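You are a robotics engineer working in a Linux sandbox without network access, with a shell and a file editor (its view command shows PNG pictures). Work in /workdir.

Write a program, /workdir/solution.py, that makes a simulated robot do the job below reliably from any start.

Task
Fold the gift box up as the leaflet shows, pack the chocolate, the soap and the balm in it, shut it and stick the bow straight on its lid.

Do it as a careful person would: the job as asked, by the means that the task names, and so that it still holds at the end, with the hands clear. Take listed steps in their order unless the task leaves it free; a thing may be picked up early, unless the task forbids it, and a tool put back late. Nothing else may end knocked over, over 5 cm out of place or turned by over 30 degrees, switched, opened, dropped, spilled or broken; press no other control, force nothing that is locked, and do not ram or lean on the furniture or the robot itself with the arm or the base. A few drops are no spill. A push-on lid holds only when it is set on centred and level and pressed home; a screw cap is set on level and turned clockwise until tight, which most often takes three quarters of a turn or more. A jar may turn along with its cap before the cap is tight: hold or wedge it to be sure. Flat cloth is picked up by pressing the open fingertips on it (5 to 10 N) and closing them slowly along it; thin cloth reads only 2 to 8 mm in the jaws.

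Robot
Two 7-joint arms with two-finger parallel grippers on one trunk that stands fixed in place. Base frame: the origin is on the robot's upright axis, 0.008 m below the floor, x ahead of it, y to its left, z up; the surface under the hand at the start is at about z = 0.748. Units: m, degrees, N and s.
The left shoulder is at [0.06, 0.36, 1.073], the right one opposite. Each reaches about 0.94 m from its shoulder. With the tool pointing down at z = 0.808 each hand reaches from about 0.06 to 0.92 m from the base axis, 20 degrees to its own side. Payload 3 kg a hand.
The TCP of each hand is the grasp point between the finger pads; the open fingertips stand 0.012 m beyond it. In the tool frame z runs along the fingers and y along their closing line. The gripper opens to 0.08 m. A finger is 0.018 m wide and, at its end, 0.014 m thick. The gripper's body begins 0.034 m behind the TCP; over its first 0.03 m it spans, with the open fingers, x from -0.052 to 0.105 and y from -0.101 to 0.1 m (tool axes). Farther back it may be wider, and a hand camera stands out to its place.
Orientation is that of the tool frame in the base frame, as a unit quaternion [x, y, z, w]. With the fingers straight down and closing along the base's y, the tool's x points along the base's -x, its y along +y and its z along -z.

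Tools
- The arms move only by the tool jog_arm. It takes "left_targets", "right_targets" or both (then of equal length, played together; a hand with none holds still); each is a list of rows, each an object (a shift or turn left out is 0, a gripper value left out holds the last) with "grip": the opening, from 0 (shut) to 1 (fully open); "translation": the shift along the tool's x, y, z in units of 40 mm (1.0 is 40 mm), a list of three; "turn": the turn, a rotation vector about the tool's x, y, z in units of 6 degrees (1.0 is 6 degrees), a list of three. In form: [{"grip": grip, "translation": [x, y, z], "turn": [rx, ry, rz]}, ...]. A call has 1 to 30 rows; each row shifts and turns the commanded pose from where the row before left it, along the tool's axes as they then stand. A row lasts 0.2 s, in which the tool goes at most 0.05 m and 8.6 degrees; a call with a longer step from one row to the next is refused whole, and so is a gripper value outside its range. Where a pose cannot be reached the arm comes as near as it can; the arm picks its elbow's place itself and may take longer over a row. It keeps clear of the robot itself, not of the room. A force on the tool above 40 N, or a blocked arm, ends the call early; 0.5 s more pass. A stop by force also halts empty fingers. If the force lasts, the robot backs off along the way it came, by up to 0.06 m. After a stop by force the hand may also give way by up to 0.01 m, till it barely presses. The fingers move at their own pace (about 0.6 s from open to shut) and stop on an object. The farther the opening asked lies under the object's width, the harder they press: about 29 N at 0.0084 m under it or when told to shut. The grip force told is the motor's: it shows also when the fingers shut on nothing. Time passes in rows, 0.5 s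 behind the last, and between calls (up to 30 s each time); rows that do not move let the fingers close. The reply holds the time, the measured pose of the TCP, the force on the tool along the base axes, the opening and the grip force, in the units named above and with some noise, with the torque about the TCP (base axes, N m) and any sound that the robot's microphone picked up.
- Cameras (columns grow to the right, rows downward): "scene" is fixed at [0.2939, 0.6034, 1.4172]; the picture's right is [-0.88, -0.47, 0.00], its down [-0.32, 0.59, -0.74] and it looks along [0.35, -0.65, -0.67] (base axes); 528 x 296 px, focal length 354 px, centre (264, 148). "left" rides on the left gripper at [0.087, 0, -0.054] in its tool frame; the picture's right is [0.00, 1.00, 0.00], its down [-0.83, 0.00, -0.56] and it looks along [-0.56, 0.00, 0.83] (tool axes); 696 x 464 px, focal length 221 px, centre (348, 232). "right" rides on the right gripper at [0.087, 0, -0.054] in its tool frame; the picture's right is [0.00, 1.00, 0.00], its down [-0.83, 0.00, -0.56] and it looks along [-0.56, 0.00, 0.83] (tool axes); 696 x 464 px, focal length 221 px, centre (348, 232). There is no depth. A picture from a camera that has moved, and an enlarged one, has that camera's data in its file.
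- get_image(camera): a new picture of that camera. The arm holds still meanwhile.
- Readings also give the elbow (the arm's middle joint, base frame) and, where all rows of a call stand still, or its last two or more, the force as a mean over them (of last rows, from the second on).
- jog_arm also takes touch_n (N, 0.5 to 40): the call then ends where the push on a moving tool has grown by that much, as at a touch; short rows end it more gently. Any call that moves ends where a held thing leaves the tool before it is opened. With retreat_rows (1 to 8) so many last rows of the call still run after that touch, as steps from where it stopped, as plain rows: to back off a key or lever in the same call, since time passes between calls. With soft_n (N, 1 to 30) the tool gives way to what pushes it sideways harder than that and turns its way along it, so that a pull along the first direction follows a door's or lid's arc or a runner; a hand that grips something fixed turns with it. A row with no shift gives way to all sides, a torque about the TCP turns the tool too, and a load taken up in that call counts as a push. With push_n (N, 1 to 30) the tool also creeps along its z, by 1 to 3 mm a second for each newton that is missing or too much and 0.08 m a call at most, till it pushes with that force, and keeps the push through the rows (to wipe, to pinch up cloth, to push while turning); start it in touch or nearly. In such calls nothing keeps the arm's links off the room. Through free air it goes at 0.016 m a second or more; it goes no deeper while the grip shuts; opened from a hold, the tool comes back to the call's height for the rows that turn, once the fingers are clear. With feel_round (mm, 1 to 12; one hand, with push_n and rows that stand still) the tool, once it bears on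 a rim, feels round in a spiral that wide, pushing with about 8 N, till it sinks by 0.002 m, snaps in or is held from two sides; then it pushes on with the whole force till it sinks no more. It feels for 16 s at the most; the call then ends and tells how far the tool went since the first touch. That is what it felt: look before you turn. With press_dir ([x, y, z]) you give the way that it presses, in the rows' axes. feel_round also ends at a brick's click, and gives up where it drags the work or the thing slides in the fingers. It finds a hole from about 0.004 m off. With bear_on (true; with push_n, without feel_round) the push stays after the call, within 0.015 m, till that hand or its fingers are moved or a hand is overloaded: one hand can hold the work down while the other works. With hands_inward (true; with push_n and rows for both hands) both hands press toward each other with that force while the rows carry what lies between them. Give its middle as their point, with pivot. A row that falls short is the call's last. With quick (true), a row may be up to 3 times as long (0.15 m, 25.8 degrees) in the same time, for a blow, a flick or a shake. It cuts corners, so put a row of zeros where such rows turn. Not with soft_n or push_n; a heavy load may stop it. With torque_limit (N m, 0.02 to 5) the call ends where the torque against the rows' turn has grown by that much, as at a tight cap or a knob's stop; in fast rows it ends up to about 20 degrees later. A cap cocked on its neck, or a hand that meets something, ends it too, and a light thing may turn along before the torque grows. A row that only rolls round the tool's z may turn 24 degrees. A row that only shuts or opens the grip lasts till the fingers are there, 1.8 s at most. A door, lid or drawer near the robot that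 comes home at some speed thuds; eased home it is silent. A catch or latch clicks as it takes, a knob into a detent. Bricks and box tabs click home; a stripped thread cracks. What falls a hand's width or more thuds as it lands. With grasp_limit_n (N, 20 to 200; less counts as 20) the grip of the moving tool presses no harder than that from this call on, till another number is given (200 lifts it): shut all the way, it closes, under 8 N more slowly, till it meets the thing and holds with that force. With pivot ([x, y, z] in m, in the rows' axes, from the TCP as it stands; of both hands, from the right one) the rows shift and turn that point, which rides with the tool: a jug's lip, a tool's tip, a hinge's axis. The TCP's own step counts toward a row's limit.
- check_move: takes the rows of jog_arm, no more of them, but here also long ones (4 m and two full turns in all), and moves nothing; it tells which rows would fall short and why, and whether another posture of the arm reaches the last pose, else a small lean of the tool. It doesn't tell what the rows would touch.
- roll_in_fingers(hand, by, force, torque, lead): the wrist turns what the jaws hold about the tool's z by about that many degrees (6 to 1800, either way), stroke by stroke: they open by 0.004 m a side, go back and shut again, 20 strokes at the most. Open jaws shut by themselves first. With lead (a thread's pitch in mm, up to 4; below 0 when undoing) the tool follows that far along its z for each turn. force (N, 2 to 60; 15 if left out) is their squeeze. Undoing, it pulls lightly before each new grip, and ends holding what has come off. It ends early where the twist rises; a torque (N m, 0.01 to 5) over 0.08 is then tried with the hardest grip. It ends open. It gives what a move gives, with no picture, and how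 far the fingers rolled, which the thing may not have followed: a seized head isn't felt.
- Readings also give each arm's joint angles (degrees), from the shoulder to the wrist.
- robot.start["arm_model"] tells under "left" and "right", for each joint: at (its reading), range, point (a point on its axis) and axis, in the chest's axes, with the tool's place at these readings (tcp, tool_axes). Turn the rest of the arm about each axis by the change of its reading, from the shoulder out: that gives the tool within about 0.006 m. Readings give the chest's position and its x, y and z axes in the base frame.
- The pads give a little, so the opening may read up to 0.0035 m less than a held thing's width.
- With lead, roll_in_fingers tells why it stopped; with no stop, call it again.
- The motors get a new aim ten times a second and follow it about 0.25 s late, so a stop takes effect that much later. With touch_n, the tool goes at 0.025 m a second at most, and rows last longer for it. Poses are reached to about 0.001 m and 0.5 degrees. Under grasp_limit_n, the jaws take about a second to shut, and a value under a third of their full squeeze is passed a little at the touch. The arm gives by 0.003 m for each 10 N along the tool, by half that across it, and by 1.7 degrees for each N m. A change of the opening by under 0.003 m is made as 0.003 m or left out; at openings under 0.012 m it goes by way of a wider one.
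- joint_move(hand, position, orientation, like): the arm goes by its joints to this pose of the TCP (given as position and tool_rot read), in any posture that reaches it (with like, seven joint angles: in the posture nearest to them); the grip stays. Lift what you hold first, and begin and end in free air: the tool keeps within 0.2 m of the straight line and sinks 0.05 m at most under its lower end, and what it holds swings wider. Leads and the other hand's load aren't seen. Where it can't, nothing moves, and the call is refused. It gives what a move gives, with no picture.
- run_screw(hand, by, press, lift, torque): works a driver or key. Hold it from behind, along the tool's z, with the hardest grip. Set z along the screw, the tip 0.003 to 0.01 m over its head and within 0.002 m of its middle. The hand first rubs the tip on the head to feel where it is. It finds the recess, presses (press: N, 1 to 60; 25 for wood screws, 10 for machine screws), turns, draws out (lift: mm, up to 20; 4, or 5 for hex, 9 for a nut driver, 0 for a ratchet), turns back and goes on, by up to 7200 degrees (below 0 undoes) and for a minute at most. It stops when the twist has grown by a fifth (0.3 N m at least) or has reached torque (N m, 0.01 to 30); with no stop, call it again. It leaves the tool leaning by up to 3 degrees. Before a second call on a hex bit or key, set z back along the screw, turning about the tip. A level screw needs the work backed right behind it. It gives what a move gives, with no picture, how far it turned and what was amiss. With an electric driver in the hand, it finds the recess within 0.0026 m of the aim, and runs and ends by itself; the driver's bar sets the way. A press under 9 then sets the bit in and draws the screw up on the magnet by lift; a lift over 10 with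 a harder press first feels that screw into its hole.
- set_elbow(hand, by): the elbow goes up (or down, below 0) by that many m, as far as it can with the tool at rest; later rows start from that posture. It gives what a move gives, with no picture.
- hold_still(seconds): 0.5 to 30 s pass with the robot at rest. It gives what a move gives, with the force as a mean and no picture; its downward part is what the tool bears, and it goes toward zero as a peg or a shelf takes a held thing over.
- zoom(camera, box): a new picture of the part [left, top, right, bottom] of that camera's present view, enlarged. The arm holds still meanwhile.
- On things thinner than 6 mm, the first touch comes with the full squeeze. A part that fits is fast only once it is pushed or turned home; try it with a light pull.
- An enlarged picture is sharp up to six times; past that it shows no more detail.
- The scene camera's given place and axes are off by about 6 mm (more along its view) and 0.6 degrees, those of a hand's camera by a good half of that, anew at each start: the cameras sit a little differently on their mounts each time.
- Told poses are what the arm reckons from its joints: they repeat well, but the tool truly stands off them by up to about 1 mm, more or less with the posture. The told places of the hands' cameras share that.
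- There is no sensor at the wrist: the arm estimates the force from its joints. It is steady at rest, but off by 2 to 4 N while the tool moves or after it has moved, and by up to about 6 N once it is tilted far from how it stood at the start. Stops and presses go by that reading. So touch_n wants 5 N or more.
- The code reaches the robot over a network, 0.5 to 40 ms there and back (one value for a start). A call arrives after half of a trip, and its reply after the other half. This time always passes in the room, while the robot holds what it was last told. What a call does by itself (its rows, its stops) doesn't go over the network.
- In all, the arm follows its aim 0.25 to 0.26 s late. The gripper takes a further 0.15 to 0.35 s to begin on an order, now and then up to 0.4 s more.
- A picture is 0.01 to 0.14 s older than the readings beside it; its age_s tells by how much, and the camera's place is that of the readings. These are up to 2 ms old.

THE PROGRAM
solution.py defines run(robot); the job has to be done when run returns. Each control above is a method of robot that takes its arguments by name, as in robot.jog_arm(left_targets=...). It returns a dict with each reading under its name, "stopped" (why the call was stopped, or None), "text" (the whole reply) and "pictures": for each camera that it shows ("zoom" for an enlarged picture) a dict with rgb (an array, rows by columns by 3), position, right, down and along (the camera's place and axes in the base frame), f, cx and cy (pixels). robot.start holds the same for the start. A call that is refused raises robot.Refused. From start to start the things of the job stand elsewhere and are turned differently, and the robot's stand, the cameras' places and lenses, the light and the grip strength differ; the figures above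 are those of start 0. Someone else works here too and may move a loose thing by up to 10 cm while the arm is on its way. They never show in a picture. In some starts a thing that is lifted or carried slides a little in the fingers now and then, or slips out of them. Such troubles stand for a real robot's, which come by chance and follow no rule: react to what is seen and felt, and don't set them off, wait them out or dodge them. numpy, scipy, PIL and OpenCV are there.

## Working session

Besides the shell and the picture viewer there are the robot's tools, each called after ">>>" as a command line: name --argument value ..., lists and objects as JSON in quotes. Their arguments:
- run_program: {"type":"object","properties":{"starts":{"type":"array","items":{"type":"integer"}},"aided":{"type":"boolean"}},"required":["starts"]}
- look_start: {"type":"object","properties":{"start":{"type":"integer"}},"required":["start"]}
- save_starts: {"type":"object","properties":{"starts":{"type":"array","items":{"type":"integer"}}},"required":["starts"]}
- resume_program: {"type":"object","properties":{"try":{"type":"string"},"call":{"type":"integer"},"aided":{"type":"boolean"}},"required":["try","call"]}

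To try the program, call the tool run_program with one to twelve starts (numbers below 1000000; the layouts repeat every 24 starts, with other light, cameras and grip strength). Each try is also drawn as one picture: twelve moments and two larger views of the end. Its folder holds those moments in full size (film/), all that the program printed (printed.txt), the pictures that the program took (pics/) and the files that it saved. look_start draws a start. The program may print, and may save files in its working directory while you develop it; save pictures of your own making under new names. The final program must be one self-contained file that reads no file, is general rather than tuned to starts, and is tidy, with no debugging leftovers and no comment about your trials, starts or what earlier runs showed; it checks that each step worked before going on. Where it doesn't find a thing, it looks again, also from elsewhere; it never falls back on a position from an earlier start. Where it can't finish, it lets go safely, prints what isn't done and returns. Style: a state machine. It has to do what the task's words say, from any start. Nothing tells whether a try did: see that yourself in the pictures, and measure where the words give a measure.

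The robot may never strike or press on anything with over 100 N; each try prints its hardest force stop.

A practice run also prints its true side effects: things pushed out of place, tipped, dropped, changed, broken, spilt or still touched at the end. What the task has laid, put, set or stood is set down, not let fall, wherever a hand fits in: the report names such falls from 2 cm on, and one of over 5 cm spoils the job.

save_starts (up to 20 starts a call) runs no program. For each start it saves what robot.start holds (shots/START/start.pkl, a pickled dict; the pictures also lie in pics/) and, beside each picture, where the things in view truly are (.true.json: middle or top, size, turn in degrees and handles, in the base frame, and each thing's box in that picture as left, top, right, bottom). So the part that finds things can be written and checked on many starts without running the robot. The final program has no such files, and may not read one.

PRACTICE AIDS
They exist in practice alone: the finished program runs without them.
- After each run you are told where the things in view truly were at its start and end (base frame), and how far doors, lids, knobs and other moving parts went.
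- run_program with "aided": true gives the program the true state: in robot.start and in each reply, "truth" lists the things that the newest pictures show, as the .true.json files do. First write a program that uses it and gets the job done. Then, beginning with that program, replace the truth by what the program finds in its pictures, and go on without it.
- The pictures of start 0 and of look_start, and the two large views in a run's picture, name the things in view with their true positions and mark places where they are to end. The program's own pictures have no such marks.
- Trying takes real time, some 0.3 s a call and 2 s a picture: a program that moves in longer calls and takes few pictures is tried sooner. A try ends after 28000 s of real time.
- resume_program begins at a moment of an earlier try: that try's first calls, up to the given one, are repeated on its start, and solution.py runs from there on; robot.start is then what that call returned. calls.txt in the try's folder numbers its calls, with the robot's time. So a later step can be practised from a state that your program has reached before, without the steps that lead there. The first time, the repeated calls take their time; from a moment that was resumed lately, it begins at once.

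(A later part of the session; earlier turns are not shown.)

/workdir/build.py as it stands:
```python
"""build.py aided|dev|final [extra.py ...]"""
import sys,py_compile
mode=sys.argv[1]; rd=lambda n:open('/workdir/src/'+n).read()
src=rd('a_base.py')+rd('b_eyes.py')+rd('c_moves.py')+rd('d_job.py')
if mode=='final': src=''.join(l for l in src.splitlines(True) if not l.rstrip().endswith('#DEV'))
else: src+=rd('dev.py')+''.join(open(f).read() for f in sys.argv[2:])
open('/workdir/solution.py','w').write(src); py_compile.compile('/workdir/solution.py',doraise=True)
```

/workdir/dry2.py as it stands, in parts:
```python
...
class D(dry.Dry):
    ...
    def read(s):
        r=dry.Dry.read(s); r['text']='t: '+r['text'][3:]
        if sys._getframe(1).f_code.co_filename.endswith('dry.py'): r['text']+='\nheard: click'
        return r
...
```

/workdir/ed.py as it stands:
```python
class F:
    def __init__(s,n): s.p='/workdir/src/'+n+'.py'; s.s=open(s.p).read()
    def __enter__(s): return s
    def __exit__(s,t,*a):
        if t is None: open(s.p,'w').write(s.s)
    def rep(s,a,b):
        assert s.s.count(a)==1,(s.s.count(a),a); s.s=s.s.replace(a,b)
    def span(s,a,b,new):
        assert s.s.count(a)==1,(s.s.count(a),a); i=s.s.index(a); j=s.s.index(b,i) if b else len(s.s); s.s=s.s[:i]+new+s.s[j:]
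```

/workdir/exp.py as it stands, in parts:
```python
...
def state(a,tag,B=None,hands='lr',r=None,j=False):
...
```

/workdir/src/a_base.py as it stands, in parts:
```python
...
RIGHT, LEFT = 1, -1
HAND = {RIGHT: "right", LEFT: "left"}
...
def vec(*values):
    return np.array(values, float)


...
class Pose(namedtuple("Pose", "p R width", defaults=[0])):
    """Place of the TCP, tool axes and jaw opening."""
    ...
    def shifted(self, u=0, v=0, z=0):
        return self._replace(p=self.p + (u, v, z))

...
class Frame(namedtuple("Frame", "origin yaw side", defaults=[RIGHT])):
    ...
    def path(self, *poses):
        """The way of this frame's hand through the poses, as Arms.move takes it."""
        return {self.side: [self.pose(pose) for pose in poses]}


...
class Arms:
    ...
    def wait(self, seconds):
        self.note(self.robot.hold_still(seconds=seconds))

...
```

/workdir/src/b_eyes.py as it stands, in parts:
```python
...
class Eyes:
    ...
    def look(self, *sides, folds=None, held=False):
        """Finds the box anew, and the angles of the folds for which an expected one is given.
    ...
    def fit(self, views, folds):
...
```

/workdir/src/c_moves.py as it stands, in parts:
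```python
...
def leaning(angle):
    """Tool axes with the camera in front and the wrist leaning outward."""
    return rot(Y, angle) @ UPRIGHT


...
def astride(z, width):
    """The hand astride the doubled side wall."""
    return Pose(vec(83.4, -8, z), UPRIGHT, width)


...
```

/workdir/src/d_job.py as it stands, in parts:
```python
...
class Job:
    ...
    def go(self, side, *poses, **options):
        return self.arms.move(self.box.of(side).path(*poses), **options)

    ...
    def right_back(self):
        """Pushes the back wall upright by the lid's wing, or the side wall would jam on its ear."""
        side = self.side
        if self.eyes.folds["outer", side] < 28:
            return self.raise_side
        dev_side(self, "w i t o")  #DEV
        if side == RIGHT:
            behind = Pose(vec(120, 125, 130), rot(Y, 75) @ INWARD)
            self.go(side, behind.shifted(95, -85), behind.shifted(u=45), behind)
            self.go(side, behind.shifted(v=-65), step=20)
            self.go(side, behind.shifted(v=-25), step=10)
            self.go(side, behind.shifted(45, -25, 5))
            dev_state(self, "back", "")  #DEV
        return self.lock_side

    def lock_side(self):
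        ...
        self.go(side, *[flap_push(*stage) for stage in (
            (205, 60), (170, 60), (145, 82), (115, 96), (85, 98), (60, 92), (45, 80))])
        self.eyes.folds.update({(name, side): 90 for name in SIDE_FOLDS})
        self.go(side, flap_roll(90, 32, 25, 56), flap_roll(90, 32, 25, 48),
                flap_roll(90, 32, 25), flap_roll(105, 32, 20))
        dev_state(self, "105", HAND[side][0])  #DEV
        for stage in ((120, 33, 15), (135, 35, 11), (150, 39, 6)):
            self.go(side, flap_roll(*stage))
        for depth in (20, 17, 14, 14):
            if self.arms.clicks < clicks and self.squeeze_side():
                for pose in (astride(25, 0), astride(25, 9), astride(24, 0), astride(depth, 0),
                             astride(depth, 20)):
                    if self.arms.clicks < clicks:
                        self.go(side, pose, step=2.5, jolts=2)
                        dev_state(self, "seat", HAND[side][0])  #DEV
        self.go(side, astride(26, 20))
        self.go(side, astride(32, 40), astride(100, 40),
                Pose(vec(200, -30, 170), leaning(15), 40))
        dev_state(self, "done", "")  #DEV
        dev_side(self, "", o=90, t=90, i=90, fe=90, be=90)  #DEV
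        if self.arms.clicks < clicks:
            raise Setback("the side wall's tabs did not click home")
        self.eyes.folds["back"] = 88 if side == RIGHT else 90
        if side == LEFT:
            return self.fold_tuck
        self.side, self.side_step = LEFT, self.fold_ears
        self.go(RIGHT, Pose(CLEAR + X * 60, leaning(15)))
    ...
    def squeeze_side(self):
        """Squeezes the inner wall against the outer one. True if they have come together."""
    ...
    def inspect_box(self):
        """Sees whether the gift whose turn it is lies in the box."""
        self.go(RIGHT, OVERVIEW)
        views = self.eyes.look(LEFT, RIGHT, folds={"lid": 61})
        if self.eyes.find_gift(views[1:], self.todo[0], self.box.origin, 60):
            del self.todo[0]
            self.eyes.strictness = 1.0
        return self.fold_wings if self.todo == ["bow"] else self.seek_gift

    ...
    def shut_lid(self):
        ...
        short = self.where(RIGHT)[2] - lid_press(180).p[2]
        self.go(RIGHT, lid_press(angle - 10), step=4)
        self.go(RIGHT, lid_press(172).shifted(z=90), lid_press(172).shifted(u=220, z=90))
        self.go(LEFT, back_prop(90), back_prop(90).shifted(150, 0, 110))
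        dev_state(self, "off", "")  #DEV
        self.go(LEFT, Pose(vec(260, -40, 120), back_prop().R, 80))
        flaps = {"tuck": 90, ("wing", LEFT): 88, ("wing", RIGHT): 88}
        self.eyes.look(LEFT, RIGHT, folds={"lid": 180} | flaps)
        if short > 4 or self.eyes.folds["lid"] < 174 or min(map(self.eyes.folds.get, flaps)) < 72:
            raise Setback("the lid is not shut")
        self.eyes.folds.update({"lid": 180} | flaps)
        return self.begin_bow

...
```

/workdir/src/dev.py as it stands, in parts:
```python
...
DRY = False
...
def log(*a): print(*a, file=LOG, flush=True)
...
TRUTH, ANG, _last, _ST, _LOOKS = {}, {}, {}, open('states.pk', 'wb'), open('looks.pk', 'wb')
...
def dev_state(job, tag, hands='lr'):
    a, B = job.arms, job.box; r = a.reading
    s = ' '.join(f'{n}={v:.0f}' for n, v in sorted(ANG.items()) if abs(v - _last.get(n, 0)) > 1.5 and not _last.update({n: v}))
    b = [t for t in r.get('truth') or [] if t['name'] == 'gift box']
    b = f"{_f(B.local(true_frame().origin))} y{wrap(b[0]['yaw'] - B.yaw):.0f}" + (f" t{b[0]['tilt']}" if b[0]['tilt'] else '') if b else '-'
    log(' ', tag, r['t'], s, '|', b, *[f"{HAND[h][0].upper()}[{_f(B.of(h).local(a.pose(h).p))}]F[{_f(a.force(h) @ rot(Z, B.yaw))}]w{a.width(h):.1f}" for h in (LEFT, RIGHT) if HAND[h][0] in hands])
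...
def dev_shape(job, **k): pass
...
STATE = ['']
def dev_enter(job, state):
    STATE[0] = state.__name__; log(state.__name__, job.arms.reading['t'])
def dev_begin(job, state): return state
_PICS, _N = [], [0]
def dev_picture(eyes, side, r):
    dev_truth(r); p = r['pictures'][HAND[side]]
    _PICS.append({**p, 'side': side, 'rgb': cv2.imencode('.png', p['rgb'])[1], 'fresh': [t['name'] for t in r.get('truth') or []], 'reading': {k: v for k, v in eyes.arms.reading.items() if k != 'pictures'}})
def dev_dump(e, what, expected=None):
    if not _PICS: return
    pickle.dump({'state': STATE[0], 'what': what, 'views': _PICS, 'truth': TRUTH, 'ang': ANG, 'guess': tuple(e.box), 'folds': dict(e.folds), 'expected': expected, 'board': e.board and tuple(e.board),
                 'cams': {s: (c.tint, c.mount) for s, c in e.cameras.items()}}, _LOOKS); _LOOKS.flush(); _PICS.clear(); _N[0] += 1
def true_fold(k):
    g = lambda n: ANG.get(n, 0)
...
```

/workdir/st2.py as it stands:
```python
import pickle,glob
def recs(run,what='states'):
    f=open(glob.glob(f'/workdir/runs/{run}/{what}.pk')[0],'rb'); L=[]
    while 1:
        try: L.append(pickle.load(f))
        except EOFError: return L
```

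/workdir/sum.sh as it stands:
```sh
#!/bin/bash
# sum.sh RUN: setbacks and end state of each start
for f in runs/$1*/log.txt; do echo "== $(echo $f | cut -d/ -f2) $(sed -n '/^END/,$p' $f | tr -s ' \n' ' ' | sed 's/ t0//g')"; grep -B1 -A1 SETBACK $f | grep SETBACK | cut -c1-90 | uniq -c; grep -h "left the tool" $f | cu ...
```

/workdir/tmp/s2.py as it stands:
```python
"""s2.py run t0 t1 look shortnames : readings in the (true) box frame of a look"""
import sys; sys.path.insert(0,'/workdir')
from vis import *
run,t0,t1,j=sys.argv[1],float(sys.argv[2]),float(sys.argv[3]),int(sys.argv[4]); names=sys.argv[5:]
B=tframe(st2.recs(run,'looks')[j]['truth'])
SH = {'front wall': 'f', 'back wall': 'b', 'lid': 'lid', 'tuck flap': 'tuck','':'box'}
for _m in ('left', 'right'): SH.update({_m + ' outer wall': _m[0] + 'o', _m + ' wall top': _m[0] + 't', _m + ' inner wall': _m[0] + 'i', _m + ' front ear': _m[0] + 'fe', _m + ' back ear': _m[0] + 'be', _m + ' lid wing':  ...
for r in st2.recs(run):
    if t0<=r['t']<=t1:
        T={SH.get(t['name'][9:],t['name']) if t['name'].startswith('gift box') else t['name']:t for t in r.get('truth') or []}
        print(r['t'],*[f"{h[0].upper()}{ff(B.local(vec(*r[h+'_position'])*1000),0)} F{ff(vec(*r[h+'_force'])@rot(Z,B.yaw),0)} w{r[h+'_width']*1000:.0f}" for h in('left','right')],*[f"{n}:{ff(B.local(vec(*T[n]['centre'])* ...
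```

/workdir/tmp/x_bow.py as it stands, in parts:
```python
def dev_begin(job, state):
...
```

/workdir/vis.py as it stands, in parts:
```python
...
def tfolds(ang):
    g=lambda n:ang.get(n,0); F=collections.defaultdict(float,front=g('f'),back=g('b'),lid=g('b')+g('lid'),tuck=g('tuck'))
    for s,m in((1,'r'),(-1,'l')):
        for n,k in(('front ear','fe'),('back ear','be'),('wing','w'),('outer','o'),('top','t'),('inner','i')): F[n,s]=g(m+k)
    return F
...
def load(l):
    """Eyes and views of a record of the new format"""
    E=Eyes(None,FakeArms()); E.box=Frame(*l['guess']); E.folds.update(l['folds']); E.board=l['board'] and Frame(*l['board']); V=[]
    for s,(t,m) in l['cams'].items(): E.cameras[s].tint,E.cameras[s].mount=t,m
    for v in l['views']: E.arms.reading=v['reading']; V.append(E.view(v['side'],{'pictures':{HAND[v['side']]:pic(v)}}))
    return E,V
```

```bash
cd /workdir && cat > tmp/lock.py <<'E'
import sys,glob,re
for f in sorted(sum([glob.glob(f'/workdir/runs/{r}*/log.txt') for r in sys.argv[1:]],[])):
    A={}; out=[]; cur=None
    for l in open(f):
        w=l.split()
        if w[0]=='lock_side': cur={'n':0,'fresh':''}; out.append(cur)
        if '|' in l and not w[0].startswith('fit'): A.update({k:int(v) for k,v in re.findall(r'(\w+)=(-?\d+)',l.split('|')[0])})
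        if w[0]=='back': bb=A['b']
        if w[0]=='shut' and cur['n']==0: s=l.split('|')[1].split(); m=s[-1][0].lower(); cur['s']=f"{m} f{A['f']} b{A['b']} t{A[m+'t']} i{A[m+'i']} box{s[0]}{s[1]} {s[-1][-4:]}"
        if w[0] in('shut','seat'): cur['n']+=1
    print(f.split('/')[-2][1:].replace('_start',' '),' | '.join(f"{c.get('s')} n={c['n']}" for c in out[:2]))
E
python3 tmp/lock.py 062 063 065; python3 tmp/s2.py 065_start63 172 190 5 f b rt ri rfe rbe| cut -c1-220 | sed 's/ L.* R/ R/'
```

```text
62 48 r f90 b85 t76 i104 box-1,1,0y0 w6.5 n=4 | l f90 b89 t75 i105 box0,0,0y-0 w6.2 n=13
62 49 r f90 b84 t72 i108 box-1,2,-1y-0 w6.3 n=24 | l f90 b89 t80 i100 box0,0,-1y-0 w6.5 n=7
62 51 r f90 b63 t22 i112 box-1,0,0y1 27.1 n=6 | None n=0
62 52 r f90 b85 t73 i107 box-1,1,0y1 w6.2 n=10 | l f90 b90 t76 i104 box1,0,0y0 w6.5 n=4
62 53 r f89 b84 t72 i108 box-1,3,0y1 w6.3 n=16 | l f89 b89 t77 i103 box-1,2,0y0 w6.3 n=10
62 54 None n=0 | None n=0
63 48 r f90 b85 t73 i107 box-1,2,0y1 w6.2 n=16 | l f90 b89 t80 i100 box0,0,0y-0 w6.5 n=2
63 51 r f89 b85 t72 i108 box0,2,0y1 w6.3 n=10 | l f89 b89 t77 i104 box-1,1,0y-0 w6.3 n=10
63 52 r f89 b85 t76 i105 box-1,3,0y-0 w6.5 n=4 | l f89 b89 t73 i107 box0,1,0y0 w6.2 n=3
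63 53 r f90 b84 t77 i104 box0,1,0y1 w6.5 n=4 | l f90 b90 t73 i107 box-1,2,0y0 w6.3 n=10
63 54 r f90 b85 t73 i108 box1,1,0y0 w6.2 n=3 | r f90 b83 t74 i106 box0,1,0y-0 w6.2 n=13
63 55 r f90 b85 t72 i108 box0,4,-1y1 w6.3 n=10 | l f90 b89 t79 i102 box-1,0,-1y0 w6.5 n=4
63 56 r f90 b85 t74 i107 box-1,2,0y1 w6.3 n=16 | l f90 b89 t78 i102 box0,1,0y1 w6.3 n=4
63 57 r f89 b83 t74 i106 box0,2,0y1 w6.5 n=4 | None n=0
65 55 r f90 b85 t73 i107 box0,2,0y0 w6.3 n=10 | l f90 b89 t73 i107 box-1,0,0y-0 w6.3 n=16
65 57 r f89 b85 t74 i106 box0,3,0y0 w6.5 n=23 | None n=0
65 58 r f89 b84 t74 i106 box1,1,0y0 w6.4 n=4 | l f89 b89 t77 i103 box-1,2,0y0 w6.4 n=4
65 59 r f90 b84 t72 i108 box-1,2,1y0 w6.2 n=10 | l f90 b89 t77 i104 box-1,1,1y0 w6.2 n=4
65 60 r f90 b84 t74 i106 box-1,2,1y0 w6.4 n=17 | l f90 b90 t77 i104 box-1,1,1y0 w6.4 n=4
65 61 r f90 b84 t78 i102 box-1,2,0y-0 w6.5 n=2 | l f90 b90 t77 i104 box0,1,0y-1 w6.5 n=6
65 62 r f88 b84 t74 i106 box0,2,1y1 w6.5 n=10 | l f90 b90 t76 i104 box0,1,1y-1 w6.5 n=10
65 63 r f89 b83 t72 i109 box-2,3,0y1 w6.2 n=24 | r f90 b83 t76 i103 box-1,2,0y1 w6.5 n=24
65 64 r f90 b85 t73 i107 box0,0,0y1 w6.4 n=22 | l f90 b90 t77 i103 box0,1,0y-0 w6.4 n=4
65 65 r f90 b84 t76 i105 box0,1,0y0 w6.4 n=4 | l f90 b90 t77 i104 box0,1,0y0 w6.4 n=5
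172.6 R74,-10,46 F0,0,3 w32 f:-1,-55,30/89 b:-1,62,30/81 rt:84,1,61/70 ri:61,1,41/66 rfe:83,-31,29/90 rbe:82,36,32/92
173.8 R76,-10,38 F0,1,2 w26 f:-1,-55,30/89 b:-1,62,30/82 rt:85,1,61/72 ri:68,1,36/78 rfe:83,-31,29/89 rbe:83,36,32/89
175.1 R76,-10,32 F-0,2,-0 w21 f:-1,-55,30/89 b:-1,62,30/82 rt:84,1,61/72 ri:71,1,34/89 rfe:83,-30,29/90 rbe:82,36,32/89
176.3 R83,-10,30 F1,-2,3 w6 f:-1,-55,30/89 b:-1,62,30/83 rt:83,1,61/72 ri:81,1,32/109 rfe:83,-30,29/90 rbe:83,36,32/90
177.2 R83,-10,30 F2,-3,10 w6 f:-1,-55,30/89 b:-1,61,30/83 rt:83,1,61/71 ri:81,1,32/109 rfe:83,-30,29/90 rbe:83,36,32/90
178.8 R83,-10,30 F-2,1,1 w9 f:-1,-55,30/89 b:-1,61,30/83 rt:84,1,61/70 ri:80,1,32/108 rfe:83,-30,29/90 rbe:83,36,32/90
180.0 R83,-9,28 F4,-3,11 w6 f:-1,-55,30/89 b:-1,61,30/83 rt:83,1,61/74 ri:81,1,32/106 rfe:83,-30,29/90 rbe:83,36,31/90
180.9 R83,-9,28 F5,-6,18 w6 f:-1,-55,30/89 b:-1,61,30/83 rt:83,1,61/74 ri:81,1,32/107 rfe:83,-31,29/90 rbe:83,36,31/90
182.7 R83,-10,28 F0,1,2 w20 f:-1,-55,30/89 b:0,60,30/83 rt:84,1,61/70 ri:77,1,33/101 rfe:83,-31,29/90 rbe:84,35,31/89
183.4 R77,-10,31 F1,1,-2 w21 f:-1,-55,30/89 b:0,60,30/83 rt:85,1,61/64 ri:73,1,35/98 rfe:83,-31,29/89 rbe:84,35,31/89
184.6 R84,-10,30 F2,3,2 w6 f:-1,-55,30/88 b:0,61,30/83 rt:84,1,61/73 ri:82,1,32/107 rfe:84,-31,29/90 rbe:84,36,31/90
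185.5 R84,-10,30 F4,-3,12 w6 f:-1,-55,30/88 b:0,61,30/83 rt:83,1,61/73 ri:81,1,32/107 rfe:83,-31,29/90 rbe:84,36,31/90
187.8 R83,-10,31 F-1,1,-0 w9 f:-1,-55,30/89 b:0,60,30/83 rt:84,1,61/70 ri:81,0,32/108 rfe:84,-31,29/90 rbe:84,35,31/90
188.9 R83,-10,28 F3,-3,9 w6 f:-1,-55,30/89 b:0,60,30/83 rt:83,1,61/74 ri:81,1,32/107 rfe:83,-31,29/90 rbe:84,35,31/90
```

```bash
cd /workdir && cat > tmp/bk.py <<'E'
import sys; sys.path.insert(0,'/workdir')
import st2,glob,re
for f in sorted(glob.glob('/workdir/runs/'+sys.argv[1]+'*/log.txt')):
    run=f.split('/')[-2]; L=open(f).read(); t0=float(re.search(r'right_back ([\d.]+)',L)[1]); A={}; out=[]
    for r in st2.recs(run):
        A.update({t['name'][9:]:t['now'] for t in r.get('truth') or [] if 'now' in t})
        if t0<r['t']<t0+13: out.append(f"{A['back wall']:.0f}+{A['lid']:.0f}w{A['right lid wing']:.0f}")
    print(run[-2:],*out)
E
python3 tmp/bk.py 065; cat > tmp/wf.py <<'E'
import sys; sys.path.insert(0,'/workdir')
import vis; from vis import *
for f in sorted(glob.glob('/workdir/runs/065*/looks.pk')):
    for l in st2.recs(f.split('/')[-2],'looks'):
        if l['state']=='fold_wings' and l['what']=='box':
            E,V=load(l); vis.dev_fit=lambda e,fo,fl,s: print(f[-11:-9],round(s,2),[round(fo[1][k]) for k in fl],[round(tfolds(l['ang'])[k]) for k in fl])
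            E.fit(V,{'lid':61,('wing',1):0,('wing',-1):0}); break
E
python3 tmp/wf.py; grep -h -B1 "^begin_bow" runs/065*/log.txt | grep fit | cut -c8-100
```

```text
55 74+7w-1 74+10w2 74+10w2 85+10w2 85+10w2 85+10w2
57 73+10w-1 73+12w2 73+12w2 83+12w2 83+12w2 83+12w2 83+12w2
58 74+7w-1 74+9w2 84+9w2 84+9w2 84+9w2 84+9w2 84+9w2
59 74+8w-1 74+11w2 74+11w2 84+11w2 84+11w2 84+11w2 84+11w2
60 74+9w-2 74+11w2 84+11w2 84+11w2 84+11w2 84+11w2
61 74+8w-1 74+10w3 84+10w2 84+10w2 84+10w2 84+10w2
62 74+8w-1 74+10w2 74+10w2 84+10w2 84+10w2 84+10w2 83+10w2
63 74+6w-1 74+8w2 74+8w2 84+8w2 84+8w2 84+8w2
64 74+9w-1 74+11w2 84+11w2 84+11w2 84+11w2 84+11w2
65 74+9w-1 74+11w2 84+11w2 84+11w2 84+11w2 84+11w2
55 0.93 [60, 1, -2] [60, 1, -1]
57 0.85 [60, -1, 70] [60, 0, 79]
58 0.83 [60, -1, 0] [60, -1, -1]
59 0.93 [59, 1, -2] [60, 1, -1]
60 0.93 [60, 2, -1] [60, 1, -1]
61 0.92 [60, 2, -1] [60, 1, -1]
62 0.93 [60, 1, -1] [61, 1, -1]
64 0.92 [59, 2, -1] [60, 1, -1]
65 0.93 [61, 1, 0] [60, 1, -1]
9 0.81 d[-1,-4 y1] err[0,-3,0 y-0] lid=178/182 tuck=100/88 w=96/88 w=90/88
7 0.94 d[1,-1 y1] err[3,-1,0 y0] lid=178/182 tuck=94/89 w=88/88 w=97/88
7 0.93 d[0,-5 y3] err[-1,0,-1 y-0] lid=201/182 tuck=92/88 w=97/88 w=95/88
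7 0.94 d[-1,-3 y2] err[1,-2,-1 y-0] lid=177/182 tuck=92/89 w=94/88 w=96/89
8 0.93 d[2,-1 y1] err[1,-2,0 y0] lid=178/182 tuck=112/89 w=90/88 w=94/89
7 0.93 d[0,-3 y2] err[-1,-1,-1 y-0] lid=177/182 tuck=90/88 w=96/88 w=91/89
9 0.90 d[0,-1 y1] err[1,0,0 y-0] lid=176/182 tuck=86/89 w=91/88 w=95/88
8 0.92 d[-2,-2 y2] err[-1,1,0 y0] lid=176/182 tuck=85/89 w=92/89 w=92/89
```

```bash
cd /workdir && cat > tmp/e66.py <<'E'
import sys; sys.path.insert(0,'/workdir')
from ed import F
with F('d_job') as f:
    f.rep('''        if side == RIGHT:
            behind =''','''        if side == RIGHT and self.eyes.folds["top", side] < 45:
            behind =''')
    f.rep('''            self.go(side, behind.shifted(v=-65), step=20)
''','''            self.go(side, behind.shifted(v=-65), step=20)
            self.arms.wait(3)
''')
    f.span('        for depth in (20, 17, 14, 14):','        dev_state(self, "done"','''        for depth in (24, 22, 21, 20, 20):
            if self.arms.clicks < clicks and self.squeeze_side():
                # With the jaws eased, the palm presses the inner wall down.
                for pose in (astride(30, 9), astride(depth, 9), astride(depth, 0), astride(29, 0)):
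                    self.go(side, pose, step=1.5, jolts=2)
                    dev_state(self, "seat", HAND[side][0])  #DEV
        self.go(side, astride(29, 20), jolts=2)
        self.go(side, astride(32, 40), astride(100, 40))
        if side == RIGHT and self.arms.clicks >= clicks:
            # The hand bends the lid back, or its wing would stand in the other side flap's way.
            self.go(side, astride(100, 40).shifted(v=48), step=15)
            dev_state(self, "bend", "")  #DEV
            self.eyes.folds["lid"] = 84
            dev_shape(self, lid=-4)  #DEV
        self.go(side, astride(100, 40), Pose(vec(200, -30, 170), leaning(15), 40))
''')
    f.rep('''        self.eyes.look(LEFT, RIGHT, folds={"lid": 61})
        lid = self.eyes.folds["lid"]
        pinch =''','''        loose = ["lid", ("wing", LEFT), ("wing", RIGHT)]
        self.eyes.look(LEFT, RIGHT, folds={name: self.eyes.folds[name] for name in loose})
        lid = self.eyes.folds["lid"]
        pinch =''')
    f.rep('self.eyes.folds["lid"] < 174','self.eyes.folds["lid"] < 170')
with F('dev') as f:
    f.rep('''log(state.__name__, job.arms.reading['t'])
''','''log(state.__name__, job.arms.reading['t'])
    if DRY: return
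    def lit(v):
        if isinstance(v, (Frame, Pose)): return f'{type(v).__name__}({",".join(map(lit, v))})'
        if isinstance(v, np.ndarray): return f'np.array({v.tolist()},"{v.dtype}")'
        if isinstance(v, dict): return ('defaultdict(float,' if isinstance(v, defaultdict) else '(') + '{' + ','.join(f'{k!r}:{lit(x)}' for k, x in v.items()) + '})'
        return 'job.' + v.__name__ if callable(v) else repr(v)
    code = [f'{o}.{k}={lit(v)}' for o in ('job', 'job.eyes', 'job.arms', 'job.eyes.cameras[1]', 'job.eyes.cameras[-1]') for k, v in vars(eval(o, {'job': job})).items() if k not in ('robot', 'arms', 'eyes', 'cameras', 'reading', 'last')]
    pickle.dump((state.__name__, job.arms.reading['t'], code + [f'ANG.update({ANG})', f'TRUTH.update({TRUTH})']), _JOBS); _JOBS.flush()
_JOBS = open('jobs.pk', 'wb')
''')
E
python3 tmp/e66.py; cat > mkres.py <<'E'
"""mkres.py RUN STATE [nth] [stop_state] : writes tmp/res.py (build.py dev tmp/res.py) and prints the call to resume at"""
import sys,st2
run,name=sys.argv[1:3]; n=int(sys.argv[3]) if sys.argv[3:] else 1
_,t,code=[r for r in st2.recs(run,'jobs') if r[0]==name][n-1]
s='def dev_begin(job, state):\n'+''.join(f'    {c}\n' for c in code)+f'    return job.{name}\n'
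if sys.argv[4:]: s+=f'Job.{sys.argv[4]} = lambda self: None\n'
open('/workdir/tmp/res.py','w').write(s)
print([l for l in open(f'/workdir/runs/{run}/calls.txt') if l[0].isdigit() and abs(float(l.split()[1])-t)<0.06])
E
python3 dry2.py | grep -v J[257]; python3 dry2.py -g 3 | cut -c1-200 | grep -E "lock_side" | tail -4; python3 build.py dev
```

```text
t 432
332 lock_side l.body/li:1 l.body/lo:4 l.body/lt:1 l.body/o.block:4 r.body/o.block:4 r.body/ri:1 r.body/ro:4 r.body/rt:1
333 lock_side l.body/li:4 l.body/lt:4 l.body/o.block:4 r.block/lid:4 r.block/rw:4 r.block/tuck:2 r.body/o.block:4 r.body/ri:4 r.body/rt:4
336 lock_side r.block/lid:-8 r.block/rw:-8 r.block/tuck:-9 r.body/lid:-19 r.body/rw:-18 r.body/tuck:-26 r.f+/lid:1 r.f-/rw:0 r.wrist/tuck:-16
340 lock_side r.block/lid:2 r.block/rw:2 r.block/tuck:5
```

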